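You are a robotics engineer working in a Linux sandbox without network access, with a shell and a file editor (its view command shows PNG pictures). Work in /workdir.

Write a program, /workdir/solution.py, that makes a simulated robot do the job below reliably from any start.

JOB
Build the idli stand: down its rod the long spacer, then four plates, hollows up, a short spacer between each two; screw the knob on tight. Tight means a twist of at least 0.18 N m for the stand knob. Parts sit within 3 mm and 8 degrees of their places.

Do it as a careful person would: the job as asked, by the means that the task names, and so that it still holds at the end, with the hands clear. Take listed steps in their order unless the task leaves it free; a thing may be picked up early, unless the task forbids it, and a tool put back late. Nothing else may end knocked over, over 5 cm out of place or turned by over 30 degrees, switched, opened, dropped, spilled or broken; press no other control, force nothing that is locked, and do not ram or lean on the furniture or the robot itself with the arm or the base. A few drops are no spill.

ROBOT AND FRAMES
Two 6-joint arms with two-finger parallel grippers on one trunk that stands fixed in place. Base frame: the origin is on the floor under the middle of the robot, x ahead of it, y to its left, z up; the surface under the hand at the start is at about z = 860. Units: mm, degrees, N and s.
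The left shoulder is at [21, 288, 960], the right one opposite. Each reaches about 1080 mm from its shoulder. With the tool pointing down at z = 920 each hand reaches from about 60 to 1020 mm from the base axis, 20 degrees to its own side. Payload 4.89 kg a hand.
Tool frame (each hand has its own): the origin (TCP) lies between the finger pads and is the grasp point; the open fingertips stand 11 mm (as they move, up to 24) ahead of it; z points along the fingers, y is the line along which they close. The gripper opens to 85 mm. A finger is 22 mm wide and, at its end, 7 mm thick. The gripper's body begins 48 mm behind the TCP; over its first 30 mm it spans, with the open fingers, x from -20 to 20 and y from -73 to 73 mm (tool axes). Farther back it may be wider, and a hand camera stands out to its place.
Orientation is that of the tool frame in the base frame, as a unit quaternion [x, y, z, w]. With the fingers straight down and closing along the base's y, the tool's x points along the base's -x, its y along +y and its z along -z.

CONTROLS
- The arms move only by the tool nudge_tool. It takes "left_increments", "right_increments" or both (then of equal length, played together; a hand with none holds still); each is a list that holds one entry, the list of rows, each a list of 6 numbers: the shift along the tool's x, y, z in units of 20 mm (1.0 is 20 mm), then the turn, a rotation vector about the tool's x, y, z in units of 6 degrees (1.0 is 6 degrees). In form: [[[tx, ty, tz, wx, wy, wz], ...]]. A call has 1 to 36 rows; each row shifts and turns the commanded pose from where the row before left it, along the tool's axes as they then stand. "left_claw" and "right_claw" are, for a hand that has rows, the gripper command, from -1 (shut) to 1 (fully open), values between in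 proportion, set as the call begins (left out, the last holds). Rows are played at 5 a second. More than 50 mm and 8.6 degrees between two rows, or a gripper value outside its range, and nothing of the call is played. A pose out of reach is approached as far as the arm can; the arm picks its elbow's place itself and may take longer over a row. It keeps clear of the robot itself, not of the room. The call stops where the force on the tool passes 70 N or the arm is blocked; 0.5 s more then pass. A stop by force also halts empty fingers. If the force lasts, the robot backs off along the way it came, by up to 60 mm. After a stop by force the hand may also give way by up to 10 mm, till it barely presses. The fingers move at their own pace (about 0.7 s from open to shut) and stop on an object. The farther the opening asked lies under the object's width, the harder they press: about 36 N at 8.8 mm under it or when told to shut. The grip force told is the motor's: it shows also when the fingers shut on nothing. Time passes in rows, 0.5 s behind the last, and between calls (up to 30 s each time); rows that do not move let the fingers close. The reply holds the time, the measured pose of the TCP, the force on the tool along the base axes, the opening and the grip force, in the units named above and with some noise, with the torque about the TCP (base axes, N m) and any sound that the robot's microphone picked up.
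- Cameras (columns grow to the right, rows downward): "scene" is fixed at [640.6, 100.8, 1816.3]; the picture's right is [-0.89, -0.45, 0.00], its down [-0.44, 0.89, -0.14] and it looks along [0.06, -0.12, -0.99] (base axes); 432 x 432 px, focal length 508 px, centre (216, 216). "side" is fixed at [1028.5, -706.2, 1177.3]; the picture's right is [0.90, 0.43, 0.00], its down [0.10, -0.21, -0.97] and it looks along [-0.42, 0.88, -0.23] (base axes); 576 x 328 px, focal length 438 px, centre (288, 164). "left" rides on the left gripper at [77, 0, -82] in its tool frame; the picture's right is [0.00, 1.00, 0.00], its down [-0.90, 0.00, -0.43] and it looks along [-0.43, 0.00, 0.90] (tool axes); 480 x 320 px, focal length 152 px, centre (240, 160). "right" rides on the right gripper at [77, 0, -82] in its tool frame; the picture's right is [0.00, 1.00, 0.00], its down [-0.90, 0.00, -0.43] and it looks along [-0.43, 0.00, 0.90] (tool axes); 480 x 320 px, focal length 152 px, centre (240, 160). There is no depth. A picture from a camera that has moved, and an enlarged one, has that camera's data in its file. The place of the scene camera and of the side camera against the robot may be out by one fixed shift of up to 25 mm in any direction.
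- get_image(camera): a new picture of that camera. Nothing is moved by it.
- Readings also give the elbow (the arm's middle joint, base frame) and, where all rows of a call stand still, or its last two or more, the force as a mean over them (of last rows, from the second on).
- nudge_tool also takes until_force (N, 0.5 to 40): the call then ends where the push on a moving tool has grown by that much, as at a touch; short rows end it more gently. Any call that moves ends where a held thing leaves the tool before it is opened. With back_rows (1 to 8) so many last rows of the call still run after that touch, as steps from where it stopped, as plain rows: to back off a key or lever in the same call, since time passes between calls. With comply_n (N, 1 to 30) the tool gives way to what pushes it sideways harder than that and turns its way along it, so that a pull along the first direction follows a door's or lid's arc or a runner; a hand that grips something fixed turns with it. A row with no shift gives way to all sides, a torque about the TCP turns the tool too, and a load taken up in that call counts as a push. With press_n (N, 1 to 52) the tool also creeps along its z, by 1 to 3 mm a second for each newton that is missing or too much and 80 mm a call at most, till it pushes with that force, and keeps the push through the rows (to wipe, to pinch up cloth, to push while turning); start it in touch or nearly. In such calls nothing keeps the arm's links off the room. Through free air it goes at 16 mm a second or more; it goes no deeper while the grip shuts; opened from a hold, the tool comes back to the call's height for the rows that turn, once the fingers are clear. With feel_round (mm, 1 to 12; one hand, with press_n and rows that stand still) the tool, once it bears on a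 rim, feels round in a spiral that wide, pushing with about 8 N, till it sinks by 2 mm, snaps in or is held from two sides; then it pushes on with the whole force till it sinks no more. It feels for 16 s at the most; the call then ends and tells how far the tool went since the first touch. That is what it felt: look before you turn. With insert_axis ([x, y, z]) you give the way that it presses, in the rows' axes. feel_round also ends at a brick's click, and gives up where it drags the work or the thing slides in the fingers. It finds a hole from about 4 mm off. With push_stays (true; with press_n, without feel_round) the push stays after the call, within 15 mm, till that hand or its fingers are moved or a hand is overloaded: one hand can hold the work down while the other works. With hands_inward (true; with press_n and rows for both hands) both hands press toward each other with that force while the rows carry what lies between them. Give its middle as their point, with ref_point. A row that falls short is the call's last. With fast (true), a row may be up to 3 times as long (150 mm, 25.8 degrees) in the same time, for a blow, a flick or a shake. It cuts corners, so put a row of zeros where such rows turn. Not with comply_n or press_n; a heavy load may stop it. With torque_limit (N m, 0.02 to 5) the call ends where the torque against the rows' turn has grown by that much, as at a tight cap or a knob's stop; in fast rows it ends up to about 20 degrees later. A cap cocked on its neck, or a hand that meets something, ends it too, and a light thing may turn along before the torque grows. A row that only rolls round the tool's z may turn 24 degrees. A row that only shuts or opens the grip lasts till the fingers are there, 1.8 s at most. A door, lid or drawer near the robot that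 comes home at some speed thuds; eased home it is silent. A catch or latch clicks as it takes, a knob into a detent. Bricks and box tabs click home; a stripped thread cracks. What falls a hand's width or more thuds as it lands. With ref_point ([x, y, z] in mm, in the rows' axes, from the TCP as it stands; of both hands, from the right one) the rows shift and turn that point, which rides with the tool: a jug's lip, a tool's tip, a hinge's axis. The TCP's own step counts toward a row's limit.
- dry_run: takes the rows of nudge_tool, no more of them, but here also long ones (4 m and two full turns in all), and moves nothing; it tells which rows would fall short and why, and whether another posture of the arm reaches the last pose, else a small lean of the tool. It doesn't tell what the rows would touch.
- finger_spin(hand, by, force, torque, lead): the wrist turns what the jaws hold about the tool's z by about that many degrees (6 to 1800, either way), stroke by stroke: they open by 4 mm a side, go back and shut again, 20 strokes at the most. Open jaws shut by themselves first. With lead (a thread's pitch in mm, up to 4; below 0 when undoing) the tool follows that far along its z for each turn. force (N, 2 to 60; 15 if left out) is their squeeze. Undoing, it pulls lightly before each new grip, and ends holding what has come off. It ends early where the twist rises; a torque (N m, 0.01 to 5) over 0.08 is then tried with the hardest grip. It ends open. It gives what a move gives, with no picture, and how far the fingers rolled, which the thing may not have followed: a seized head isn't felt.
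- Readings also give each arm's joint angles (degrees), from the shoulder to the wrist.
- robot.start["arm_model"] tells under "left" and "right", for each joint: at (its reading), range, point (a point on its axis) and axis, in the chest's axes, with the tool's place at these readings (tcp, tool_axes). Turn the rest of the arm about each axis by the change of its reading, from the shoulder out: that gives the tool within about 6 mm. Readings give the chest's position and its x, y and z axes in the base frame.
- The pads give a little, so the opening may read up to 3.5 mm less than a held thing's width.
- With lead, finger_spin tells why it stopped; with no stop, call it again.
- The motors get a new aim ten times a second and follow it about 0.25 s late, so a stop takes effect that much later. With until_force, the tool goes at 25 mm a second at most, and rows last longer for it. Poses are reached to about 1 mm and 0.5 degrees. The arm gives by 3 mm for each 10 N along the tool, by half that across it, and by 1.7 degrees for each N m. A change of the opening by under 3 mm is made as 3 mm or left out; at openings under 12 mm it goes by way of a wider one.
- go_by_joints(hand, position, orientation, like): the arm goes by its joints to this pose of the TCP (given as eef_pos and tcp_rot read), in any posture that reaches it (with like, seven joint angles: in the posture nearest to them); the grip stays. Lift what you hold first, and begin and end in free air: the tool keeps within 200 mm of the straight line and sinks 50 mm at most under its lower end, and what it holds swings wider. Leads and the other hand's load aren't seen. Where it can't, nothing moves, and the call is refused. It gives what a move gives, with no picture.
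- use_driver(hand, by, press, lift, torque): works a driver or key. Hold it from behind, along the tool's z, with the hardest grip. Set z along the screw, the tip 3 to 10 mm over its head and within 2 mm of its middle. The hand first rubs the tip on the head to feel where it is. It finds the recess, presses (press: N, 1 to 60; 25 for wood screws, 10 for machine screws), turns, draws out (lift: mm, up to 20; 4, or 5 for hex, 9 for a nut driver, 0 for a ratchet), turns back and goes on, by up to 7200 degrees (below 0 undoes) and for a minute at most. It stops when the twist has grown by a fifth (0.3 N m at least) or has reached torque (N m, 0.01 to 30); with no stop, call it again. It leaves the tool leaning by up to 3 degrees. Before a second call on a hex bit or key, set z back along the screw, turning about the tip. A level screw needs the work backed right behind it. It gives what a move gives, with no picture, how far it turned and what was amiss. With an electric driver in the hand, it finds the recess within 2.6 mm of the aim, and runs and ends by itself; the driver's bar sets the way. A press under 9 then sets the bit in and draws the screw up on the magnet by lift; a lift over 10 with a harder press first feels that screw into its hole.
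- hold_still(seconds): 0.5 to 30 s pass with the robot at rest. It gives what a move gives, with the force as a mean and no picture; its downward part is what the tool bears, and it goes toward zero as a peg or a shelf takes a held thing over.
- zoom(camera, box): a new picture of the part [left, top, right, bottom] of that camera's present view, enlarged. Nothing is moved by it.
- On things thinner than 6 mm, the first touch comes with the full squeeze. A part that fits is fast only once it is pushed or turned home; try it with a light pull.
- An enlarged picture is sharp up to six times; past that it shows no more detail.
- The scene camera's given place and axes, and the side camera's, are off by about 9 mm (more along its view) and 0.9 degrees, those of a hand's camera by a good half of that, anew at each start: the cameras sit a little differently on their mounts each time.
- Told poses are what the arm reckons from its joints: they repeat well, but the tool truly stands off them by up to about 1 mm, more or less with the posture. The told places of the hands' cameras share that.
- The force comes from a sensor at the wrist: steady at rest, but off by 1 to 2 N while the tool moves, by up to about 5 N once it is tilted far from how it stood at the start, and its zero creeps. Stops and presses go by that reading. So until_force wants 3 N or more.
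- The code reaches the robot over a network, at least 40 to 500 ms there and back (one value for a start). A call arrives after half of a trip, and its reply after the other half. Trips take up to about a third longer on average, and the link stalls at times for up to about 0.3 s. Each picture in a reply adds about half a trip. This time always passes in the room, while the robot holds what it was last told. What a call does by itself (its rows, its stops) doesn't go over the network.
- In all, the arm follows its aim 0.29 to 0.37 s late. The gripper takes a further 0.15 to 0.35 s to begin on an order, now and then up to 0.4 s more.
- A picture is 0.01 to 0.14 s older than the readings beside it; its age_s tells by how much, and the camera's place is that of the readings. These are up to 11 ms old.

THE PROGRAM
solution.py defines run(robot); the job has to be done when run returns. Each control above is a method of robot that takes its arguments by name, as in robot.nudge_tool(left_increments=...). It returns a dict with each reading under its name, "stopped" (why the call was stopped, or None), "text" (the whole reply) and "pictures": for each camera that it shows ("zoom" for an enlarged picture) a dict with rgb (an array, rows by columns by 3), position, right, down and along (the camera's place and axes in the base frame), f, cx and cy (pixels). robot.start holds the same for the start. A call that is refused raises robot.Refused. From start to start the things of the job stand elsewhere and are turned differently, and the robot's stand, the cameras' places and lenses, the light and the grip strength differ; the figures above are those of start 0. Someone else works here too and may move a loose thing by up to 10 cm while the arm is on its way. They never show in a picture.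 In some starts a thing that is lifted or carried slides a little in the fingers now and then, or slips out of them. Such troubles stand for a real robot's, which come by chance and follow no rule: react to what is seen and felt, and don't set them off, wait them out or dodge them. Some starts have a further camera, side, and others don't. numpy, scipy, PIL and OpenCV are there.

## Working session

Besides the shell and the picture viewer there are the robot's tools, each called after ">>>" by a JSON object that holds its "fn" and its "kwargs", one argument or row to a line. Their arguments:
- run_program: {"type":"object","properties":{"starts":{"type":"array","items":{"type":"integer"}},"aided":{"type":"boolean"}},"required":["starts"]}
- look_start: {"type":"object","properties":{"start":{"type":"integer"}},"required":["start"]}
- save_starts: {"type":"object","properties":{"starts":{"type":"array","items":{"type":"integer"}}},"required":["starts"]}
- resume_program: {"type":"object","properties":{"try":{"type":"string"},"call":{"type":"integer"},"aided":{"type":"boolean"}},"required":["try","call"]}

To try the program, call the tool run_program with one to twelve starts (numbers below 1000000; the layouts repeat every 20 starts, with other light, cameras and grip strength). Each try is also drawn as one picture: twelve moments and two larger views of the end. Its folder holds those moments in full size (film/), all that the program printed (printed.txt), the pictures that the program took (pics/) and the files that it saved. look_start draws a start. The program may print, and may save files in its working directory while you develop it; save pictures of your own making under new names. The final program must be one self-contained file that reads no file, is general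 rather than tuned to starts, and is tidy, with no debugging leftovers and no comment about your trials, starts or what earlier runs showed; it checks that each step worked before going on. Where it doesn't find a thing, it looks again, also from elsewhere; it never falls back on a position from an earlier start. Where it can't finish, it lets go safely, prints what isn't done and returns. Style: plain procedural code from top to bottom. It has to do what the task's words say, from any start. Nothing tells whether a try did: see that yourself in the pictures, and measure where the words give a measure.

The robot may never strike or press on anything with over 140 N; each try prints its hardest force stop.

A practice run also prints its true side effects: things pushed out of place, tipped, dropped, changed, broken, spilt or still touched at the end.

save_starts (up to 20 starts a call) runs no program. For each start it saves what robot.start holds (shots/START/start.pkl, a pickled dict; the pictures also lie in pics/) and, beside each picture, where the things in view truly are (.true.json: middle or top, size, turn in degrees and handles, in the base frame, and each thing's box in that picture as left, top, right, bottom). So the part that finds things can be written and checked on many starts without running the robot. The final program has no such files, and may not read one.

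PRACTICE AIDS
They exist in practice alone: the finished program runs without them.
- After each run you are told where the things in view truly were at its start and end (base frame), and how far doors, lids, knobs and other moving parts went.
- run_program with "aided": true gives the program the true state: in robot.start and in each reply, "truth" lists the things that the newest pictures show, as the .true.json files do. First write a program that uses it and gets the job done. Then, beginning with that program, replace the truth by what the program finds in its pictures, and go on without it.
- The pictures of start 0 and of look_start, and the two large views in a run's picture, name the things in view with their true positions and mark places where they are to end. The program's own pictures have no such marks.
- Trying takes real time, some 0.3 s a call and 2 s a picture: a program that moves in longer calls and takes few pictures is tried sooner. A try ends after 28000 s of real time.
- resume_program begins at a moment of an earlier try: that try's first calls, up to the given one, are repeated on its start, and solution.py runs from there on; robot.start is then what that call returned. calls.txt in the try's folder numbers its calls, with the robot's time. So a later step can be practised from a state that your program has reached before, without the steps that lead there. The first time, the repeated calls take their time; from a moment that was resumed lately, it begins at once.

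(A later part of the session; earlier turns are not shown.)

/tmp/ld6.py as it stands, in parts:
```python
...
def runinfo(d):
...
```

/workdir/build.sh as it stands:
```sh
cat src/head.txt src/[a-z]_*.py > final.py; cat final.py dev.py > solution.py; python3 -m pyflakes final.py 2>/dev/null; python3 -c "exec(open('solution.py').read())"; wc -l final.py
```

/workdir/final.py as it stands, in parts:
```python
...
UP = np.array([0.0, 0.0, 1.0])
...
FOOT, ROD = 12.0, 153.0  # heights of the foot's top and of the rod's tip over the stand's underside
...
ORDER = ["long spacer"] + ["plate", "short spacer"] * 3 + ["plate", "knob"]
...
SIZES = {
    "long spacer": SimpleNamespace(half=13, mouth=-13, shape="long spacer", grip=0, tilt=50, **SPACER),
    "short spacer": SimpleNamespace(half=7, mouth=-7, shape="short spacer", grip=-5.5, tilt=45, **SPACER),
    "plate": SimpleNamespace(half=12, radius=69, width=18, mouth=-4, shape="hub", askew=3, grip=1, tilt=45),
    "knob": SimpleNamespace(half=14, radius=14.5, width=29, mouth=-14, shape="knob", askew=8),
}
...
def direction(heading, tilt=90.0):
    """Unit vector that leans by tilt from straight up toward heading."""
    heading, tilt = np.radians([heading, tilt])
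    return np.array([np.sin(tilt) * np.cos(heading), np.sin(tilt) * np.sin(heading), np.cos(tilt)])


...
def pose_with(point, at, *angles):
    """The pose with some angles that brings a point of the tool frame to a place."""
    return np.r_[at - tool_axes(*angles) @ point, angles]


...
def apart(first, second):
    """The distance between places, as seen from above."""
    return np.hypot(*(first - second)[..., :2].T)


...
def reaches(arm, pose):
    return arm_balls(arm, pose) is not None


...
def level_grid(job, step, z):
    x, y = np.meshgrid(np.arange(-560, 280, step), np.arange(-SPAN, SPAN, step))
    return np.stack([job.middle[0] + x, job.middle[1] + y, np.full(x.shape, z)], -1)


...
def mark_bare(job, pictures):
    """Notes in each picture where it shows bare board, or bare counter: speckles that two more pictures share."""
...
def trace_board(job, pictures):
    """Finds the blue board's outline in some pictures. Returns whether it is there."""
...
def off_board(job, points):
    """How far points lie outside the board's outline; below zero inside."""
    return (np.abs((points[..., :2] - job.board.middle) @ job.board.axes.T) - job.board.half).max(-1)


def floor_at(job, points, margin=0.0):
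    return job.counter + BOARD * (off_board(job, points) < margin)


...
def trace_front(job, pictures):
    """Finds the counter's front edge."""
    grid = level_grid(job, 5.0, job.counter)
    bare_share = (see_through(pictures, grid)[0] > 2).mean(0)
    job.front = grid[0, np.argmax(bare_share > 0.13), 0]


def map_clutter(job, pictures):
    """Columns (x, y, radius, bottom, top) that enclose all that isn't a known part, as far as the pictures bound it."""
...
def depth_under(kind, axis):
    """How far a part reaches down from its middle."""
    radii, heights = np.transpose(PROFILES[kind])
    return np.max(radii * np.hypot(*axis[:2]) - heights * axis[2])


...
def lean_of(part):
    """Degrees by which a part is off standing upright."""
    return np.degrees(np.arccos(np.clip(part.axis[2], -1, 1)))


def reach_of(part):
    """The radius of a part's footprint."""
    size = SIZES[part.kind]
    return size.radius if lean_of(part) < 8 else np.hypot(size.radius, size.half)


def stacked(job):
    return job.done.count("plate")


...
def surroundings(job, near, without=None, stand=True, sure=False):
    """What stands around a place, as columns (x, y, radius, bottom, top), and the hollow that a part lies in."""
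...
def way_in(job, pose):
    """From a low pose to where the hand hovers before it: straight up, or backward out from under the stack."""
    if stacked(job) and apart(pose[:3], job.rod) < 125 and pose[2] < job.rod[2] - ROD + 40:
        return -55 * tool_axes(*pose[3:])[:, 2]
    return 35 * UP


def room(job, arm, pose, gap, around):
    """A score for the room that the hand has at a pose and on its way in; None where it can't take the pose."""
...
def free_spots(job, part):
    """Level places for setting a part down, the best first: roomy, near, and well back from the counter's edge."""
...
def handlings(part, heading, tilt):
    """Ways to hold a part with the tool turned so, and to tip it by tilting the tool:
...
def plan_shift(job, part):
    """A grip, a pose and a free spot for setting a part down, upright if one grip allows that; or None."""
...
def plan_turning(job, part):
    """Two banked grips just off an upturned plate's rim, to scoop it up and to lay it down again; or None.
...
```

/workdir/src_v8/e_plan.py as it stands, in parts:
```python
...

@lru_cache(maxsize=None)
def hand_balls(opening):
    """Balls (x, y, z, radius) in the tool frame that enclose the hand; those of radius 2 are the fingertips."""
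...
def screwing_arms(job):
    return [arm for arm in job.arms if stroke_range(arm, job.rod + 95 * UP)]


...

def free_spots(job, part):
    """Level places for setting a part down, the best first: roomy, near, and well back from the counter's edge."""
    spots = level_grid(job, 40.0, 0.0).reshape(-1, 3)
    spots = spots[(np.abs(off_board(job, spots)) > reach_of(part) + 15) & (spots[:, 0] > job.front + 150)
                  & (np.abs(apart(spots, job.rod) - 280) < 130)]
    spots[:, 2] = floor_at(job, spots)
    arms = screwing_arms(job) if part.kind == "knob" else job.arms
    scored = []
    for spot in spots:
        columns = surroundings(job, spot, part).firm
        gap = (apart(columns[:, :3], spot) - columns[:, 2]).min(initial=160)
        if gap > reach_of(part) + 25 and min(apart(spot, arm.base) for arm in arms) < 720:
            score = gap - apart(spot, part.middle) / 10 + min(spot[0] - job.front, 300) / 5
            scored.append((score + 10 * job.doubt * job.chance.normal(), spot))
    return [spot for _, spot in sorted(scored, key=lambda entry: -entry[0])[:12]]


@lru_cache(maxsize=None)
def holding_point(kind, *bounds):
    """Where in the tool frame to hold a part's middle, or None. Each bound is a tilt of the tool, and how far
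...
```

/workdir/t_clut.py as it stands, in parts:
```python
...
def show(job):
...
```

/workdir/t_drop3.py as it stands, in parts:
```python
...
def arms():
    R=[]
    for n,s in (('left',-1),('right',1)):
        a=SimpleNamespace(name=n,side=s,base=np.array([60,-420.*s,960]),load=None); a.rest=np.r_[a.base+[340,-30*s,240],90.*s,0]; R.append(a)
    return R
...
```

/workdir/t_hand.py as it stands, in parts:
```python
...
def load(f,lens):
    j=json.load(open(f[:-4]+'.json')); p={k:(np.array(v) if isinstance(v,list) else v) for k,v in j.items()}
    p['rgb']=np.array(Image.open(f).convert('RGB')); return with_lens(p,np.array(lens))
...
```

>>> {"fn": "resume_program", "kwargs": {
  "try": "051_start419",
  "call": 386,
  "aided": true
}}

```text
start 419: the program ran to its end; ended at 1178 s after 219 calls; force stops 0; side effects: none; picture: runs/052_start419/film.png
truly, at the start (base frame, mm): long spacer middle [725.0, -90.0, 881.0], turned -90.0 degrees; idli plate middle [700.0, 175.0, 880.0], turned -90.0 degrees; short spacer middle [664.0, -140.0, 875.0], turned 98.0 degrees; idli plate middle [850.0, 175.0, 880.0], turned -65.0 degrees; short spacer middle [683.0, -196.0, 875.0], turned 164.0 degrees; idli plate middle [850.0, 0.0, 880.0], turned -40.0 degrees; short spacer middle [665.0, -90.0, 875.0], turned -90.0 degrees; idli plate middle [850.0, -175.0, 880.0], turned -15.0 degrees; stand knob middle [612.0, -40.0, 874.0], turned 130.0 degrees; coconut half middle [690.0, -440.0, 885.0], turned -90.0 degrees; peanut meal bowl middle [650.0, -540.0, 879.0], turned -90.0 degrees; coconut scraper crank middle [910.0, -377.0, 970.0], turned to 0.0 degrees (shut 0.0, open 360.0); spice box lid middle [750.0, -730.0, 932.0], turned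 -90.0 degrees; round spice box middle [750.0, -730.0, 888.0], turned -90.0 degrees; idli stand foot middle [700.0, 0.0, 944.0], turned -90.0 degrees
truly, at the end (base frame, mm): long spacer middle [700.0, 0.0, 893.0], turned -39.0 degrees; idli plate middle [700.0, 0.0, 940.0], turned -114.0 degrees; short spacer middle [700.0, 0.0, 959.0], turned 125.0 degrees; idli plate middle [607.0, 77.0, 891.0], turned -60.0 degrees; short spacer middle [683.0, -196.0, 875.0], turned 164.0 degrees; idli plate middle [700.0, -1.0, 910.0], turned -8.0 degrees; short spacer middle [700.0, 0.0, 929.0], turned -100.0 degrees; idli plate middle [850.0, -175.0, 880.0], turned -15.0 degrees; stand knob middle [612.0, -40.0, 874.0], turned 130.0 degrees; peanut meal bowl middle [650.0, -540.0, 879.0], turned -90.0 degrees; coconut half middle [690.0, -440.0, 885.0], turned -90.0 degrees
truly, parts that move: coconut scraper crank turns from 0 (shut) to 360 (open) degrees: 0 at the start, 0 to 0 on the way, 0 at the end; third top prep drawer slides from 0 (shut) to 290 (open) mm: 0 at the start, 0 to 0 on the way, 0 at the end; second top prep drawer slides from 0 (shut) to 290 (open) mm: 0 at the start, 0 to 0 on the way, 0 at the end; lime press lever turns from 0 (shut) to 100 (open) degrees: 100 at the start, 100 to 100 on the way, 100 at the end; coffee mill crank turns from 0 (shut) to 360 (open) degrees: 0 at the start, 0 to 0 on the way, 0 at the end; puri press lid turns from 0 (shut) to 100 (open) degrees: 100 at the start, 100 to 100 on the way, 100 at the end
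Not finished: the plate lies where no hand can take it. Still to be put on: plate, short spacer, plate, knob.
cpu 45
```

```bash
cd /workdir; cp final.py solution.py; grep -v "fit_near\|feel" runs/052_start419/log.txt | cut -c1-200 | head -120; cat ld.py
```

```text
   5   779 - trace_board (pic,pic) = True (array([782.,  -1.]), array([160., 259.])) 
   5   779 > take_stock 
  20   796   - calibrate left = None [-2.53, -0.61, 13.67, 0.08, 0.17, -0.26] 859.80 2s
  35   817   - calibrate right = None [0.54, -0.09, 18.14, -0.07, -0.16, -0.06] 860.13 
  35   817   - trace_board [..] = True (array([774.,   1.]), array([150., 260.])) 
  35   817   - trace_front [..] = None 356.9998779296875 
 101   925   > inspect_plate  [ 846. -175.  883.] 45
 109   944     - enlist plate@[ 850.3 -174.2  880. ] lean0.0 fit1.60 (err[ 0.3  0.8 -0. ] T0) = True  
 109   944   < inspect_plate = True  
 109   944   > inspect_plate  [ 700. -445.  883.] 45
 115   955     - fit_loose plate = plate@[ 679.2 -433.2  882.3] lean37.2 fit0.45 (err[-170.8 -258.2    2.3] T0)  3s
 115   955     - fit_loose upturned plate = upturned plate@[ 707.2 -447.2  887.7] lean18.4 fit0.44 (err[-142.8 -272.2    7.7] T0)  
 115   955     - enlist plate@[ 679.2 -433.2  882.3] lean37.2 fit0.45 (err[-170.8 -258.2    2.3] T0) = False  
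 115   955     - enlist plate@[ 707.2 -447.2  887.7] lean161.6 fit0.44 (err[-142.8 -272.2    7.7] T0) = False  
 115   955     - enlist plate@[ 704.7 -447.7  884.2] lean3.0 fit0.33 (err[-145.3 -272.7    4.2] T0) = False  
 115   955   < inspect_plate = False  4s
 115   955   > inspect_plate  [600.  85. 883.] 45
 122   970     - fit_loose plate = plate@[607.1  77.4 891.9] lean23.9 fit1.53 (err[0.1 0.4 0.9] T24)  3s
 122   970     - fit_loose upturned plate = upturned plate@[605.   79.2 897.3] lean24.1 fit1.24 (err[-2.   2.2  6.3] T24)  
 122   970     - enlist plate@[607.1  77.4 891.9] lean23.9 fit1.53 (err[0.1 0.4 0.9] T24) = True  
 122   970   < inspect_plate = True  4s
 122   970   > inspect  [ 684. -195.  894.]
 131   995     - fit_loose long spacer = long spacer@[ 684.  -196.9  878.7] lean12.0 fit0.49 (err[ -16.  -196.9  -14.3] T0)  
 131   995     - fit_loose short spacer = short spacer@[ 683.  -195.3  874.7] lean2.1 fit1.28 (err[ 0.   0.7 -0.3] T0)  
 131   995     - fit_loose knob = knob@[ 678.  -198.1  888.1] lean129.3 fit0.30 (err[  66.  -158.1   14.1] T0)  
 131   995     - enlist short spacer@[ 683.  -195.3  875. ] lean0.0 fit1.28 (err[ 0.   0.7 -0. ] T0) = True  
 131   995   < inspect = True  
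 131   995   > inspect  [640. 335. 894.]
 138  1010     - fit_loose long spacer = long spacer@[651.  332.5 879.5] lean73.0 fit0.64 (err[-49.  332.5 -13.5] T0)  
 138  1010     - fit_loose short spacer = short spacer@[637.4 331.8 874.8] lean75.8 fit0.53 (err[-62.6 331.8 -54.2] T3)  
 138  1010     - fit_loose knob = knob@[645.6 340.8 880. ] lean38.0 fit0.50 (err[ 33.6 380.8   6. ] T0)  
 138  1010     - enlist long spacer@[651.  332.5 879.5] lean73.0 fit0.64 (err[-49.  332.5 -13.5] T0) = False  
 138  1010   < inspect = False  
 138  1010   > inspect  [ 898. -269.  894.]
 147  1033     - fit_loose long spacer = long spacer@[ 884.6 -273.1  864.6] lean56.6 fit0.37 (err[ 184.6 -273.1  -28.4] T0)  
 147  1033     - fit_loose short spacer = short spacer@[ 891.5 -279.6  857.9] lean59.6 fit0.49 (err[208.5 -83.6 -17.1] T0)  
 147  1033     - fit_loose knob = knob@[ 894.3 -274.1  867.6] lean60.2 fit0.36 (err[ 282.3 -234.1   -6.4] T0)  
 147  1033     - enlist short spacer@[ 891.5 -279.6  857.9] lean59.6 fit0.49 (err[208.5 -83.6 -17.1] T0) = False  
 147  1033   < inspect = False  4s
 147  1033   > inspect  [674. 337. 894.]
 156  1059     - fit_loose long spacer = long spacer@[673.  333.9 879.2] lean71.4 fit0.43 (err[-27.  333.9 -13.8] T0)  
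 156  1059     - fit_loose short spacer = short spacer@[675.6 327.3 870.8] lean54.2 fit0.60 (err[-24.4 327.3 -58.2] T3)  
 156  1059     - fit_loose knob = knob@[677.  342.8 880.4] lean125.0 fit0.41 (err[ 65.  382.8   6.4] T0)  
 156  1059     - enlist short spacer@[675.6 327.3 870.8] lean54.2 fit0.60 (err[-24.4 327.3 -58.2] T3) = False  
 156  1059   < inspect = False  
 156  1059   > inspect  [926. 241. 894.]
 164  1078     - fit_loose long spacer = long spacer@[911.7 251.6 866.8] lean70.7 fit0.85 (err[211.7 251.6 -26.2] T0)  
 164  1078     - fit_loose short spacer = short spacer@[918.  251.3 867.2] lean70.0 fit0.86 (err[218.  251.3 -61.8] T3)  
 164  1078     - fit_loose knob = knob@[940.7 240.7 866.2] lean20.0 fit0.39 (err[328.7 280.7  -7.8] T0)  
 164  1078     - enlist long spacer@[911.7 251.6 866.8] lean70.7 fit0.85 (err[211.7 251.6 -26.2] T0) = False  
 164  1078   < inspect = False  4s
 164  1078   > inspect  [846. 263. 894.]
 172  1100     - fit_loose long spacer = long spacer@[856.7 274.7 867.2] lean58.9 fit0.43 (err[156.7 274.7 -25.8] T0)  
 172  1100     - fit_loose short spacer = short spacer@[854.  269.6 863.8] lean59.9 fit0.53 (err[154.  269.6 -65.2] T3)  
 172  1100     - fit_loose knob = knob@[855.2 275.6 867.6] lean57.9 fit0.44 (err[243.2 315.6  -6.4] T0)  
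 172  1100     - enlist short spacer@[854.  269.6 863.8] lean59.9 fit0.53 (err[154.  269.6 -65.2] T3) = False  
 172  1100   < inspect = False  4s
 172  1100   > inspect  [ 536. -641.  894.]
 179  1122     - fit_loose long spacer = long spacer@[ 522.9 -651.   863.1] lean95.7 fit0.38 (err[-177.1 -651.   -29.9] T0)  
 179  1122     - fit_loose short spacer = short spacer@[ 539.5 -647.5  868.8] lean98.4 fit0.32 (err[-143.5 -451.5   -6.2] T0)  
 179  1122     - fit_loose knob = knob@[ 540.  -643.8  877.3] lean100.2 fit0.25 (err[ -72.  -603.8    3.3] T0)  
 179  1122     - enlist long spacer@[ 522.9 -651.   863.1] lean95.7 fit0.38 (err[-177.1 -651.   -29.9] T0) = False  
 179  1122   < inspect = False  
 209  1159   > inspect  [610. -43. 894.]
 215  1170     - fit_loose long spacer = long spacer@[610.3 -38.9 880.8] lean90.0 fit0.55 (err[-89.7 -38.9 -12.2] T0)  
 215  1170     - fit_loose short spacer = short spacer@[605.7 -42.8 879.8] lean91.4 fit0.56 (err[-94.3 -42.8 -49.2] T3)  
 215  1170     - fit_loose knob = knob@[612.7 -39.3 873.6] lean2.9 fit0.98 (err[ 0.7  0.7 -0.4] T0)  
 215  1170     - enlist knob@[612.7 -39.3 874. ] lean0.0 fit0.98 (err[ 0.7  0.7 -0. ] T0) = True  
 215  1170   < inspect = True  4s
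 215  1170   - map_clutter [..] = None 2340 
 215  1170 < take_stock = None  43s
 215  1170 - next_part plate = plate@[607.1  77.4 891.9] lean23.9 fit1.53 (err[0.1 0.4 0.9] T24)  43s
 215  1170 > shift_part  plate@[607.1  77.4 891.9] lean23.9 fit1.53 (err[0.1 0.4 0.9] T24)
 215  1170   - plan_shift plate@[607.1  77.4 891.9] lean23.9 fit1.53 (err[0.1 0.4 0.9] T24) = None  
 215  1170 > set_down  left
 215  1170 < set_down = None  
 215  1170 > set_down  right
 215  1170 < set_down = None  
import pickle,glob,time,sys,os
for _f in sorted(glob.glob('src/[a-z]_*.py')): exec(open(_f).read())
np.set_printoptions(precision=2,suppress=True,linewidth=200)
KIND={'stand knob':'knob','long spacer':'long spacer','short spacer':'short spacer','idli plate':'plate','idli stand foot':'foot'}
def tilt_of(a): return np.degrees(np.arccos(np.clip(a[2],-1,1)))
def draw(pic,part,col=(255,0,0),k=1,im=None):
    im=cv2.resize(pic['rgb'],None,fx=k,fy=k,interpolation=cv2.INTER_CUBIC) if im is None else im
    eye=pic['position']-part.middle; eye/=np.linalg.norm(eye); s=np.cross(part.axis,eye+1e-6); s/=np.linalg.norm(s)
    A=np.array([np.cross(s,part.axis),s,part.axis])
    P=edges_seen(part.kind,3*round(np.degrees(np.arccos(part.axis@eye))/3))[0]@A+part.middle
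    for u,v in project(pic,P)*k: cv2.circle(im,(int(u),int(v)),0 if k==1 else 1,col,-1)
    return im
import json,re
from PIL import Image
def loadpic(f,lens=None):
    j=json.load(open(f[:-4]+'.json')); p={k:(np.array(v) if isinstance(v,list) else v) for k,v in j.items()}
    p['rgb']=np.array(Image.open(f).convert('RGB')); return p if lens is None else with_lens(p,np.array(lens))
def runinfo(d):
    t=open(d+'/log.txt').read(); lens={};cs=[]
    for n,l,c in re.findall(r'calibrate (\w+) = None (\[.*\]) ([\d.]+)',t): lens[n]=eval(l); cs.append(float(c))
    m=re.search(r'trace_board \(pic,pic\) = True \(array\((\[.*?\])\)',t); mid=np.array(eval(m.group(1)))
    fs=[f for f in sorted(glob.glob(d+'/pics/*.png'),key=lambda f:int(os.path.basename(f).split('_')[0])) if re.search('(left|right).png',f) and '/000_' not in f]
    pics=[loadpic(f,lens[f.split('_')[-1][:-4]]) for f in fs]
    job=SimpleNamespace(span=540,counter=np.mean(cs),middle=mid,done=[],parts=[],rod=None)
    return job,pics,lens
```

```bash
cd /workdir; cat > t_lean.py <<'E'
from ld import *
import copy
J=pickle.load(open('data/jobs.pkl','rb'))
print(list(J)); 
for s in J: print(s,J[s].rod,len(J[s].clutter),end='; ')
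job=copy.deepcopy(J[list(J)[0]]); print(vars(job).keys()); print(vars(job.arms[0]).keys())
E
python3 t_lean.py; cat mkjobs.py | head -40
```

```text
[41, 43, 51, 40, 44, 58, 52, 54, 112, 117, 121, 124, 138]
41 [ 750.3   50.  1020.8] 2981; 43 [ 699.8   99.8 1020.9] 2705; 51 [ 749.5   98.8 1020.5] 2776; 40 [ 749.9   50.2 1020.8] 2744; 44 [ 599.6    0.  1020.9] 2732; 58 [ 749.7  199.4 1021.5] 2828; 52 [ 649.9    0.4 1021.2] 2761; 54 [ 699.7  149.4 1020.8] 2844; 112 [ 650.3   -0.3 1020.2] 2923; 117 [ 650.1  100.1 1021.4] 2650; 121 [ 750.    51.  1021.3] 3130; 124 [ 599.7   -0.6 1021.1] 2638; 138 [ 749.9  200.5 1021. ] 2763; dict_keys(['span', 'counter', 'middle', 'done', 'parts', 'rod', 'board', 'front', 'clutter', 'arms'])
dict_keys(['robot', 'name', 'side', 'reply', 'lens', 'counter', 'load', 'base', 'axes', 'pose', 'rest', 'mount'])
from t_clut import *
class R: pass
J={}
for d in [f'runs/015_start{s}' for s in (41,43,51,40,44,58,52,54)]+[f'runs/025_start{s}' for s in (112,117,121,124,138)]:
    s=int(d.split('start')[1]); job,pics=prep(d)
    r=R(); r.start=pickle.load(open(f'shots/{s%20}/start.pkl','rb'))
    job.arms=[make_arm(r,'left'),make_arm(r,'right')]
    for a in job.arms: a.robot=None; a.reply=None; a.mount.pop('rgb')
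    J[s]=job
pickle.dump(J,open('data/jobs.pkl','wb'))
```

```bash
cd /workdir; cat > t_lean.py <<'E'
from ld import *
import copy
J=pickle.load(open('data/jobs.pkl','rb'))
def case():
    job=copy.deepcopy(J[43]); sh=np.array([0,-100,0.]); job.doubt=0; job.chance=np.random.default_rng(0)
    job.rod=job.rod+sh; job.middle=job.middle+sh[:2]; job.board.middle=job.board.middle+sh[:2]; job.clutter[:,:2]+=sh[:2]
    P=lambda k,m,a=UP: SimpleNamespace(kind=k,middle=np.array(m,float),axis=a,fallen=False,fit=1)
    job.done=ORDER[:5]
    part=P('plate',[607.1,77.4,891.9],direction(140,24))
    job.parts=[part,P('plate',[850,-175,880]),P('short spacer',[683,-196,875]),P('knob',[612,-40,874])]
    return job,part
if __name__=='__main__':
    job,part=case()
    print(plan_shift(job,part))
    around=surroundings(job,part.middle,part)
    for arm in job.arms:
      for heading in 140+15*np.arange(-38,39):
        for tilt in range(-45,61,15):
            if reaches(arm,np.r_[part.middle,heading,tilt]):
                for merit,hold,after,depth in handlings(part,heading,tilt):
                    pose=pose_with(hold,part.middle,heading,tilt)
                    print(arm.name,heading,tilt,round(merit),hold,round(after),way_in(job,pose),room(job,arm,pose,24,around))
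E
python3 t_lean.py
```

```text
(namespace(arm=namespace(robot=None, name='left', side=-1, reply=None, lens=array([0., 0., 0., 0., 0., 0.]), counter=None, load=None, base=array([ 60. , 420. , 960.2]), axes=array([[-1.,  0.,  0.],
       [ 0.,  1.,  0.],
       [ 0.,  0., -1.]]), pose=array([ 507. ,  239.5, 1123.6, -180. ,    0. ]), rest=array([ 400. ,  450. , 1200.2,  -90. ,    0. ]), mount={'position': array([ 76.9,  -0.6, -81.1]), 'right': array([ 0.,  1., -0.]), 'down': array([-0.9 ,  0.  , -0.43]), 'along': array([-0.43,  0.  ,  0.9 ]), 'f': 152.0, 'cx': 240.0, 'cy': 160.0, 'age_s': 0.042}), pose=array([601.38,  82.2 , 917.85, -40.  ,  15.  ]), way=array([ 0.,  0., 35.]), width=18, gap=31, score=np.float64(40.79999999999999)), namespace(arm=namespace(robot=None, name='left', side=-1, reply=None, lens=array([0., 0., 0., 0., 0., 0.]), counter=None, load=None, base=array([ 60. , 420. , 960.2]), axes=array([[-1.,  0.,  0.],
       [ 0.,  1.,  0.],
       [ 0.,  0., -1.]]), pose=array([ 507. ,  239.5, 1123.6, -180. ,    0. ]), rest=array([ 400. ,  450. , 1200.2,  -90. ,    0. ]), mount={'position': array([ 76.9,  -0.6, -81.1]), 'right': array([ 0.,  1., -0.]), 'down': array([-0.9 ,  0.  , -0.43]), 'along': array([-0.43,  0.  ,  0.9 ]), 'f': 152.0, 'cx': 240.0, 'cy': 160.0, 'age_s': 0.042}), pose=array([ 533.14, -234.23,  902.64, -120.  ,   -9.  ]), way=array([ 0.,  0., 35.]), width=18, gap=31, score=np.float64(40.8)), array([ 535.  , -231.  ,  859.89]))
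left -235 -45 -6 [ 7.  0. 27.] -22 [ 0.  0. 35.] 30.0
left -235 -30 -6 [ 1.5  0.  26.5] -7 [ 0.  0. 35.] 30.0
left -235 -15 -6 [-3.   0.  26.5] 8 [ 0.  0. 35.] 30.0
left -235 0 -6 [-5.  0. 28.] 23 [ 0.  0. 35.] 30.0
left -235 15 -6 [-10.5   0.   26. ] 38 [ 0.  0. 35.] 30.0
left -220 -45 0 [ 5.5  0.  27.5] -21 [ 0.  0. 35.] 30.0
left -220 -30 0 [ 0.   0.  26.5] -6 [ 0.  0. 35.] 30.0
left -220 -15 0 [-0.5  0.  27. ] 9 [ 0.  0. 35.] 30.0
left -220 0 0 [-6.5  0.  27.5] 24 [ 0.  0. 35.] 30.0
left -220 15 0 [-10.5   0.   26. ] 39 [ 0.  0. 35.] 30.0
left -205 -45 -6 [ 7.  0. 27.] -22 [ 0.  0. 35.] 30.0
left -205 -30 -6 [ 1.5  0.  26.5] -7 [ 0.  0. 35.] 30.0
left -205 -15 -6 [-3.   0.  26.5] 8 [ 0.  0. 35.] 30.0
left -205 0 -6 [-5.  0. 28.] 23 [ 0.  0. 35.] 30.0
left -205 15 -6 [-10.5   0.   26. ] 38 [ 0.  0. 35.] 30.0
left -55 -15 -6 [10.5  0.  26. ] -38 [ 0.  0. 35.] 23.682510274550136
left -55 0 -6 [ 5.  0. 28.] -23 [ 0.  0. 35.] 30.0
left -55 15 -6 [ 3.   0.  26.5] -8 [ 0.  0. 35.] 30.0
left -55 30 -6 [-1.5  0.  26.5] 7 [ 0.  0. 35.] 30.0
left -55 45 -6 [-7.  0. 27.] 22 [ 0.  0. 35.] 30.0
left -55 60 -6 [-10.5   0.   26. ] 37 [ 0.  0. 35.] 24.664421967806835
left -40 -15 0 [10.5  0.  26. ] -39 [ 0.  0. 35.] None
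left -40 0 0 [ 6.5  0.  27.5] -24 [ 0.  0. 35.] 29.035721190408648
left -40 15 0 [ 0.5  0.  27. ] -9 [ 0.  0. 35.] 30.0
left -40 30 0 [ 0.   0.  26.5] 6 [ 0.  0. 35.] 30.0
left -40 45 0 [-5.5  0.  27.5] 21 [ 0.  0. 35.] 30.0
left -40 60 0 [-9.  0. 27.] 36 [ 0.  0. 35.] 30.0
right 125 -45 -6 [ 7.  0. 27.] -22 [ 0.  0. 35.] 30.0
right 125 -30 -6 [ 1.5  0.  26.5] -7 [ 0.  0. 35.] 30.0
right 125 -15 -6 [-3.   0.  26.5] 8 [ 0.  0. 35.] 30.0
right 125 0 -6 [-5.  0. 28.] 23 [ 0.  0. 35.] 30.0
right 125 15 -6 [-10.5   0.   26. ] 38 [ 0.  0. 35.] 30.0
right 140 -45 0 [ 5.5  0.  27.5] -21 [ 0.  0. 35.] 30.0
right 140 -30 0 [ 0.   0.  26.5] -6 [ 0.  0. 35.] 30.0
right 140 -15 0 [-0.5  0.  27. ] 9 [ 0.  0. 35.] 30.0
right 140 0 0 [-6.5  0.  27.5] 24 [ 0.  0. 35.] 30.0
right 140 15 0 [-10.5   0.   26. ] 39 [ 0.  0. 35.] 30.0
right 155 -45 -6 [ 7.  0. 27.] -22 [ 0.  0. 35.] 30.0
right 155 -30 -6 [ 1.5  0.  26.5] -7 [ 0.  0. 35.] 30.0
right 155 -15 -6 [-3.   0.  26.5] 8 [ 0.  0. 35.] 30.0
right 155 0 -6 [-5.  0. 28.] 23 [ 0.  0. 35.] 30.0
right 155 15 -6 [-10.5   0.   26. ] 38 [ 0.  0. 35.] 30.0
right 305 -15 -6 [10.5  0.  26. ] -38 [ 0.  0. 35.] 23.682510274550136
right 305 0 -6 [ 5.  0. 28.] -23 [ 0.  0. 35.] 30.0
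right 305 15 -6 [ 3.   0.  26.5] -8 [ 0.  0. 35.] 30.0
right 305 30 -6 [-1.5  0.  26.5] 7 [ 0.  0. 35.] 30.0
right 305 45 -6 [-7.  0. 27.] 22 [ 0.  0. 35.] 30.0
right 305 60 -6 [-10.5   0.   26. ] 37 [ 0.  0. 35.] None
right 320 -15 0 [10.5  0.  26. ] -39 [ 0.  0. 35.] None
right 320 0 0 [ 6.5  0.  27.5] -24 [ 0.  0. 35.] 29.03572119040869
right 320 15 0 [ 0.5  0.  27. ] -9 [ 0.  0. 35.] 30.0
right 320 30 0 [ 0.   0.  26.5] 6 [ 0.  0. 35.] 30.0
right 320 45 0 [-5.5  0.  27.5] 21 [ 0.  0. 35.] 30.0
right 320 60 0 [-9.  0. 27.] 36 [ 0.  0. 35.] 30.0
right 335 -15 -6 [10.5  0.  26. ] -38 [ 0.  0. 35.] 23.55145187382514
right 335 0 -6 [ 5.  0. 28.] -23 [ 0.  0. 35.] 30.0
right 335 15 -6 [ 3.   0.  26.5] -8 [ 0.  0. 35.] 30.0
right 335 30 -6 [-1.5  0.  26.5] 7 [ 0.  0. 35.] 30.0
right 335 45 -6 [-7.  0. 27.] 22 [ 0.  0. 35.] 30.0
right 335 60 -6 [-10.5   0.   26. ] 37 [ 0.  0. 35.] 30.0
```

```bash
cd /workdir; cat prep.py; cat t_clut.py | head -30; cat > t_lean2.py <<'E'
from t_lean import *
job,part=case()
j2,pics,lens=runinfo('runs/052_start419'); pics=pics[4:]
print(len(pics))
job.middle=j2.middle; job.counter=j2.counter
mark_bare(job,pics[:14]); trace_board(job,pics[:14]); trace_front(job,pics[:14]); mark_bare(job,pics[14:]); map_clutter(job,pics)
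print(len(job.clutter), job.front)
pickle.dump(job,open('data/job419.pkl','wb'))
print(plan_shift(job,part) is not None, free_spots(job,part))
C=job.clutter; print(C[apart(C[:,:3],part.middle)<200])
E
python3 t_lean2.py
```

```text
import pickle,glob,time,sys,os
exec(open('src/a_base.py').read()); exec(open('src/b_map.py').read())
for f in sorted(glob.glob(sys.argv[1])):
    D=pickle.load(open(f,'rb')); job=SimpleNamespace(middle=D['B'],counter=860.)
    lens={};cs=[]
    for h in('left','right'):
        arm=SimpleNamespace(name=h); calibrate(job,arm,[v[0] for v in D['a']['views'][h]]); lens[h]=arm.lens; cs.append(arm.counter)
    for ph in 'ab':
        for h in lens: D[ph]['views'][h]=[tuple(with_lens(p,lens[h]) for p in v) for v in D[ph]['views'][h]]
        D[ph]['close']=[(t,[with_lens(p,lens['right']) for p in V]) for t,V in D[ph]['close']]
    D['rod']=(D['rod'][0],[with_lens(p,lens['right']) for p in D['rod'][1]]); D['counter']=np.mean(cs)
    os.makedirs('data',exist_ok=True); pickle.dump(D,open('data/'+f.split('start')[1].split('/')[0]+'.pkl','wb'))
from ld import *
def known(d):
    parts=[]
    for l in open(d+'/log.txt'):
        if 'map_clutter' in l: break
        m=re.search(r'enlist ([a-z ]+)@\[(.*?)\] lean.*= True',l)
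        if m: parts.append(SimpleNamespace(kind=m.group(1),middle=np.array(m.group(2).split(),float),axis=UP))
        m=re.search(r'rod@\[(.*?)\]',l)
        if m: rod=np.array(m.group(1).split(),float)
    return rod,parts
def prep(d):
    job,pics,lens=runinfo(d); pics=pics[2:16]
    mark_bare(job,pics); trace_board(job,pics); trace_front(job,pics); job.rod,job.parts=known(d); map_clutter(job,pics)
    return job,pics
def show(job):
    im=np.zeros((540,420,3),np.uint8); o=job.middle-[560,540]
    P=lambda p:tuple(int(v) for v in (p[:2]-o)/2)
    for c in job.clutter:
        h=c[4]-job.counter; cv2.circle(im,P(c),3,tuple(int(v) for v in cv2.applyColorMap(np.uint8([[min(255,h*1.2)]]),cv2.COLORMAP_JET)[0,0]),-1)
    for p in job.parts: cv2.circle(im,P(p.middle),int(reach_of(p)/2),(255,255,255),1)
    cv2.circle(im,P(job.rod),24,(0,255,255),1)
    cv2.polylines(im,[np.array([P(job.board.middle+(job.board.half*s)@job.board.axes) for s in ((1,1),(1,-1),(-1,-1),(-1,1))])],True,(255,128,0))
    return im
if __name__=='__main__':
    ims=[]
    for s in (41,43,51,40,44,58):
        job,pics=prep(f'runs/015_start{s}'); print(s,job.board.middle,job.board.half); ims.append(show(job))
    cv2.imwrite('v/m.png',np.vstack([np.hstack(ims[:3]),np.hstack(ims[3:])]))
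42
2246 357.0
False []
[[618.    -5.    10.   859.96 876.96]]
```

```bash
cd /workdir; cat > t_lean3.py <<'E'
from t_clut import *
job=pickle.load(open('data/job419.pkl','rb')); part=job.parts[0]
cv2.imwrite('v/m.png',cv2.resize(show(job),None,fx=1.5,fy=1.5))
spots = level_grid(job, 40.0, 0.0).reshape(-1, 3)
print(job.middle,job.board.middle,job.board.half,reach_of(part))
spots = spots[(np.abs(off_board(job, spots)) > reach_of(part) + 15) & (spots[:, 0] > job.front + 150) & (np.abs(apart(spots, job.rod) - 280) < 130)]
for spot in spots:
    columns = surroundings(job, spot, part).firm
    gap = (apart(columns[:, :3], spot) - columns[:, 2]).min(initial=160)
    if gap>40: print(spot[:2],round(gap),round(min(apart(spot, arm.base) for arm in job.arms)))
E
python3 t_lean3.py
```

```text
[782.  -1.] [774.   1.] [260. 150.] 70.03570517957252
[ 582. -381.] 69 523
[ 782. -381.] 44 723
[ 822. -381.] 42 763
[822.  99.] 88 827
[782. 139.] 92 775
[822. 139.] 115 812
[582. 379.] 60 524
```

View /workdir/v/m.png

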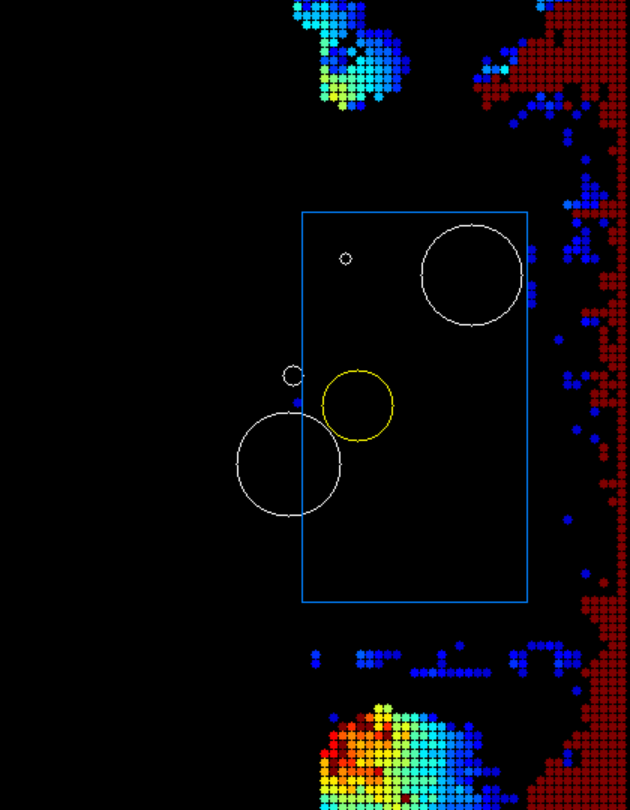

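```bash
cd /workdir; cat > t_fuzz.py <<'E'
from ld import *
import copy,collections
from multiprocessing import Pool
J=pickle.load(open('data/jobs.pkl','rb'))
def P(k,m,a=UP): return SimpleNamespace(kind=k,middle=np.array(m,float),axis=a,fallen=True,fit=1)
def make(seed,which):
    g=np.random.default_rng(seed)
    job=copy.deepcopy(J[g.choice(list(J))]); job.doubt=0; job.chance=np.random.default_rng(0); job.middle=job.middle+g.uniform(-20,20,2)
    for p in job.parts: p.axis=UP
    k=g.choice([i for i,o in enumerate(ORDER) if (o=='plate')==(which=='plate')])
    for kind in ORDER[:k+1]:
        part=min([p for p in job.parts if p.kind==kind],key=lambda p:apart(p.middle,job.rod)); job.parts=[p for p in job.parts if p is not part]
    job.done=ORDER[:k]; kind=ORDER[k]; src=part.middle
    for _ in range(500):
        at=src+g.uniform(0,1.0)*(job.rod-src)+np.r_[g.normal(0,70,2),0]; h=g.uniform(0,360); mode='flat'
        if kind=='plate':
            mode=g.choice(['edge','stack','up'],p=[.3,.5,.2]); axis=direction(h,g.uniform(3.5,8))
            if mode=='up': axis=-direction(h,10)
            if mode=='stack':
                n=stacked(job); top=job.rod[2]-ROD+(FOOT if n==0 else FOOT+33+30*g.integers(n)); R=48 if n==0 else 69
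                lean=g.uniform(8,25) if n==0 else g.uniform(15,70); axis=direction(h,lean); fl=job.counter+4
                z=fl+depth_under('plate',axis); s=(top-z+4/np.cos(np.radians(lean)))/np.sin(np.radians(lean))
                if not -20<s<66: continue
                at=job.rod+direction(h)*(R+s*np.cos(np.radians(lean))+4*np.sin(np.radians(lean))); at[2]=z
            else:
                at[2]=floor_at(job,at,30)+(depth_under('plate',axis) if mode=='edge' else 14)
                if apart(at,job.rod)<119: continue
            ok=all(apart(at,p.middle)>reach_of(p)+65 for p in job.parts)
        else:
            t=g.choice([0,90,90,90]) if kind!='knob' else g.choice([0,180,90,60]); axis=direction(h,t); at[2]=floor_at(job,at)+depth_under(kind,axis)
            ok=all(apart(at,p.middle)>reach_of(p)+SIZES[kind].radius+2 for p in job.parts) and apart(at,job.rod)>48+SIZES[kind].radius and abs(off_board(job,at))>SIZES[kind].radius; mode='t%d'%t
        if ok and (apart(job.clutter[:,:3],at)>(75 if kind=='plate' else 20)).all() and at[0]>job.front+70: break
    part=P(kind,at,axis); job.parts.append(part); return job,part,mode
def solve(job,part):
    if lean_of(part)<SIZES[part.kind].askew:
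        if (plan_screwing if part.kind=='knob' else plan_threading)(job,part): return 'direct'
    for other in sorted(job.parts,key=lambda o:apart(o.middle,part.middle)):
        if apart(other.middle,part.middle)>reach_of(other)+100: continue
        if other.kind=='plate' and lean_of(other)>90:
            if plan_turning(job,other): return 'turn'
        elif plan_shift(job,other): return 'shift' if other is part else 'other'
    return 'NONE-nospot' if not free_spots(job,part) else 'NONE'
def one(a):
    job,part,mode=make(*a); t=time.process_time(); r=solve(job,part)
    return a[0],part.kind,mode,r,stacked(job),round(apart(part.middle,job.rod)),round(lean_of(part)),np.round(part.middle[:2]),round(time.process_time()-t)
if __name__=='__main__':
    with Pool(os.cpu_count()) as pool: R=pool.map(one,[(s,sys.argv[1]) for s in range(int(sys.argv[2]))],1)
    print(collections.Counter((str(r[2]),r[3]) for r in R), max(r[-1] for r in R))
    for r in [r for r in R if r[3] in('NONE','NONE-nospot','other')][:25]: print(*r)
E
nproc; export OMP_NUM_THREADS=1 OPENBLAS_NUM_THREADS=1; time python3 t_fuzz.py plate 200
```

```text
2
Counter({('stack', 'shift'): 113, ('edge', 'shift'): 35, ('up', 'turn'): 22, ('stack', 'NONE'): 11, ('up', 'NONE'): 7, ('stack', 'NONE-nospot'): 4, ('stack', 'other'): 4, ('up', 'other'): 3, ('edge', 'NONE-nospot'): 1}) 6
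10 plate up NONE 3 178 170 [860. -89.] 0
28 plate stack NONE 3 95 68 [732.  48.] 0
40 plate stack NONE 2 91 58 [787. 176.] 1
41 plate stack NONE-nospot 3 92 57 [610.  82.] 0
47 plate up NONE 2 160 170 [823.  -2.] 1
48 plate stack other 1 115 27 [603.  38.] 6
50 plate stack NONE 3 83 69 [826.  84.] 0
57 plate stack NONE-nospot 2 120 25 [642. 102.] 1
64 plate stack NONE 3 72 58 [720. -18.] 0
65 plate stack other 0 33 23 [780.  88.] 5
66 plate stack NONE 3 90 59 [822. 255.] 0
70 plate edge NONE-nospot 1 241 5 [669. 240.] 3
72 plate up other 3 197 170 [853.  33.] 4
87 plate stack NONE-nospot 2 73 53 [673.  69.] 0
88 plate stack NONE-nospot 0 41 16 [629.  36.] 3
90 plate stack other 1 78 46 [707.  53.] 2
92 plate up NONE 2 202 170 [891.  56.] 0
93 plate stack NONE 3 95 69 [843. 184.] 0
94 plate up other 0 162 170 [912.  41.] 1
97 plate up NONE 2 150 170 [823.  13.] 1
105 plate stack NONE 2 78 46 [808.  -2.] 1
108 plate up NONE 3 150 170 [895.  13.] 0
139 plate stack other 1 72 58 [809. 240.] 1
154 plate up NONE 2 243 170 [ 903. -138.] 1
157 plate stack NONE 1 74 51 [823.  63.] 1
real	1m17.696s
user	2m21.452s
sys	0m9.348s
```

```bash
cd /workdir; export OMP_NUM_THREADS=1 OPENBLAS_NUM_THREADS=1; time python3 t_fuzz.py small 200; python3 - <<'E'
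s=open('src/e_plan.py').read()
a=s.index('def free_spots'); b=s.index('@lru_cache(maxsize=None)\ndef holding_point')
new='''def free_spots(job, part):
    """Level places for setting a part down, the best first: roomy, near, and well back from the counter's edge."""
    spots, radius = level_grid(job, 25.0, 0.0).reshape(-1, 3), reach_of(part)
    spots = spots[(np.abs(off_board(job, spots)) > min(radius + 15, 68)) & (spots[:, 0] > job.front + 110)
                  & (np.abs(apart(spots, job.rod) - 280) < 130)]
    spots[:, 2] = floor_at(job, spots)
    arms = screwing_arms(job) if part.kind == "knob" else job.arms
    scored = []
    for spot in spots:
        columns = surroundings(job, spot, part).firm
        gap = (apart(columns[:, :3], spot) - columns[:, 2]).min(initial=160)
        if gap > radius + 12:
            stretch = max(min(apart(spot, arm.base) for arm in arms) - 700, job.front + 170 - spot[0], 0)
            score = gap - stretch - apart(spot, part.middle) / 10 + min(spot[0] - job.front, 300) / 5
            scored.append((score + 10 * job.doubt * job.chance.normal(), spot))
    return [spot for _, spot in sorted(scored, key=lambda entry: -entry[0])[:30]]


'''
open('src/e_plan.py','w').write(s[:a]+new+s[b:])
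E
time python3 t_fuzz.py small 200;  time python3 t_fuzz.py plate 200
```

```text
Counter({('t90', 'shift'): 120, ('t0', 'direct'): 35, ('t60', 'shift'): 18, ('t180', 'shift'): 12, ('t0', 'shift'): 7, ('t0', 'NONE'): 4, ('t90', 'NONE'): 3, ('t180', 'NONE'): 1}) 6
1 short spacer t90 NONE 2 66 90 [711.  24.] 3
2 short spacer t90 NONE 1 79 90 [829.  56.] 2
12 short spacer t0 NONE 1 67 0 [766. 138.] 4
21 short spacer t0 NONE 3 66 0 [807.  83.] 2
37 short spacer t0 NONE 3 62 0 [806.  74.] 2
63 short spacer t0 NONE 2 73 0 [823. 194.] 3
68 short spacer t90 NONE 2 79 90 [729.   1.] 3
194 knob t180 NONE 4 88 180 [836. 181.] 1
Counter({('t90', 'shift'): 120, ('t0', 'direct'): 35, ('t60', 'shift'): 18, ('t180', 'shift'): 12, ('t0', 'shift'): 7, ('t0', 'NONE'): 4, ('t90', 'NONE'): 3, ('t180', 'NONE'): 1}) 7
1 short spacer t90 NONE 2 66 90 [711.  24.] 4
2 short spacer t90 NONE 1 79 90 [829.  56.] 5
12 short spacer t0 NONE 1 67 0 [766. 138.] 6
21 short spacer t0 NONE 3 66 0 [807.  83.] 4
37 short spacer t0 NONE 3 62 0 [806.  74.] 4
63 short spacer t0 NONE 2 73 0 [823. 194.] 4
68 short spacer t90 NONE 2 79 90 [729.   1.] 4
194 knob t180 NONE 4 88 180 [836. 181.] 2
Still running in the background as job /tmp/bash_jobs.1000/d7d0a67f582e (pid 12960).
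real	4m2.842s
user	7m15.157s
sys	0m41.208s

real	5m17.809s
user	9m43.429s
sys	0m40.660s
```

View /workdir/runs/051_start415/film.png

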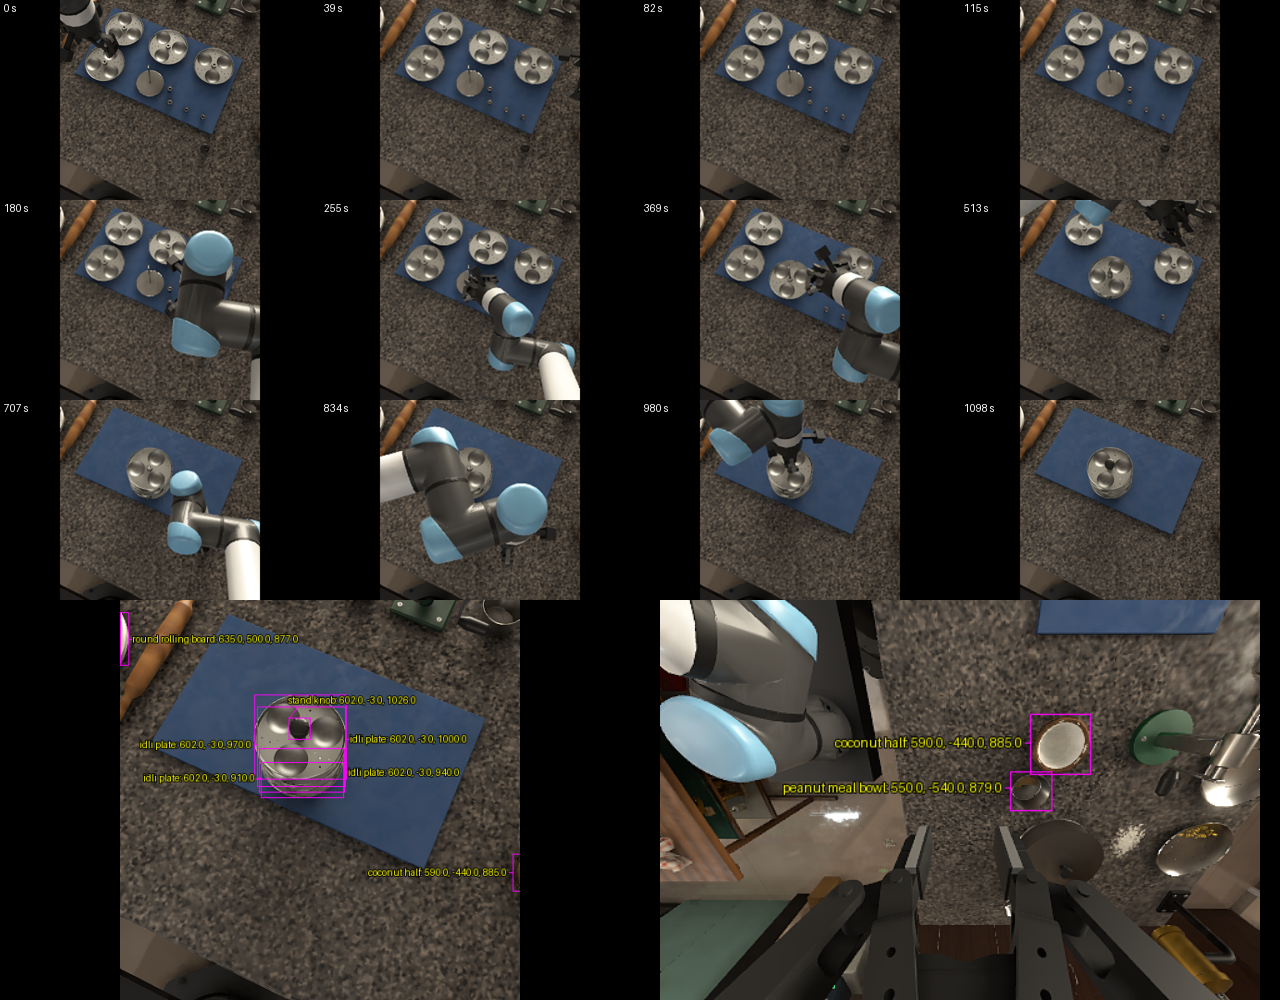

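```bash
tail -27 /tmp/bash_jobs.1000/d7d0a67f582e/stdout | grep -v "spacer\|knob"
```

```text
Counter({('stack', 'shift'): 119, ('edge', 'shift'): 36, ('up', 'turn'): 22, ('stack', 'NONE'): 11, ('up', 'NONE'): 7, ('up', 'other'): 3, ('stack', 'other'): 2}) 8
10 plate up NONE 3 178 170 [860. -89.] 1
28 plate stack NONE 3 95 68 [732.  48.] 2
40 plate stack NONE 2 91 58 [787. 176.] 2
47 plate up NONE 2 160 170 [823.  -2.] 1
50 plate stack NONE 3 83 69 [826.  84.] 1
64 plate stack NONE 3 72 58 [720. -18.] 2
65 plate stack other 0 33 23 [780.  88.] 8
66 plate stack NONE 3 90 59 [822. 255.] 2
72 plate up other 3 197 170 [853.  33.] 5
92 plate up NONE 2 202 170 [891.  56.] 1
93 plate stack NONE 3 95 69 [843. 184.] 2
94 plate up other 0 162 170 [912.  41.] 2
97 plate up NONE 2 150 170 [823.  13.] 1
105 plate stack NONE 2 78 46 [808.  -2.] 2
108 plate up NONE 3 150 170 [895.  13.] 1
139 plate stack other 1 72 58 [809. 240.] 3
154 plate up NONE 2 243 170 [ 903. -138.] 1
157 plate stack NONE 1 74 51 [823.  63.] 2
158 plate up NONE 3 201 170 [877.  44.] 1
170 plate stack NONE 3 86 64 [831.  80.] 2
183 plate stack NONE 3 71 66 [795. 145.] 1
188 plate up other 0 147 170 [896. 183.] 2
196 plate stack NONE 3 98 66 [836.  96.] 1
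```

```bash
cd /workdir; sh build.sh; (echo "_SKIP=5"; cat resume_hook.txt) >> solution.py
```

```text
1384 final.py
```

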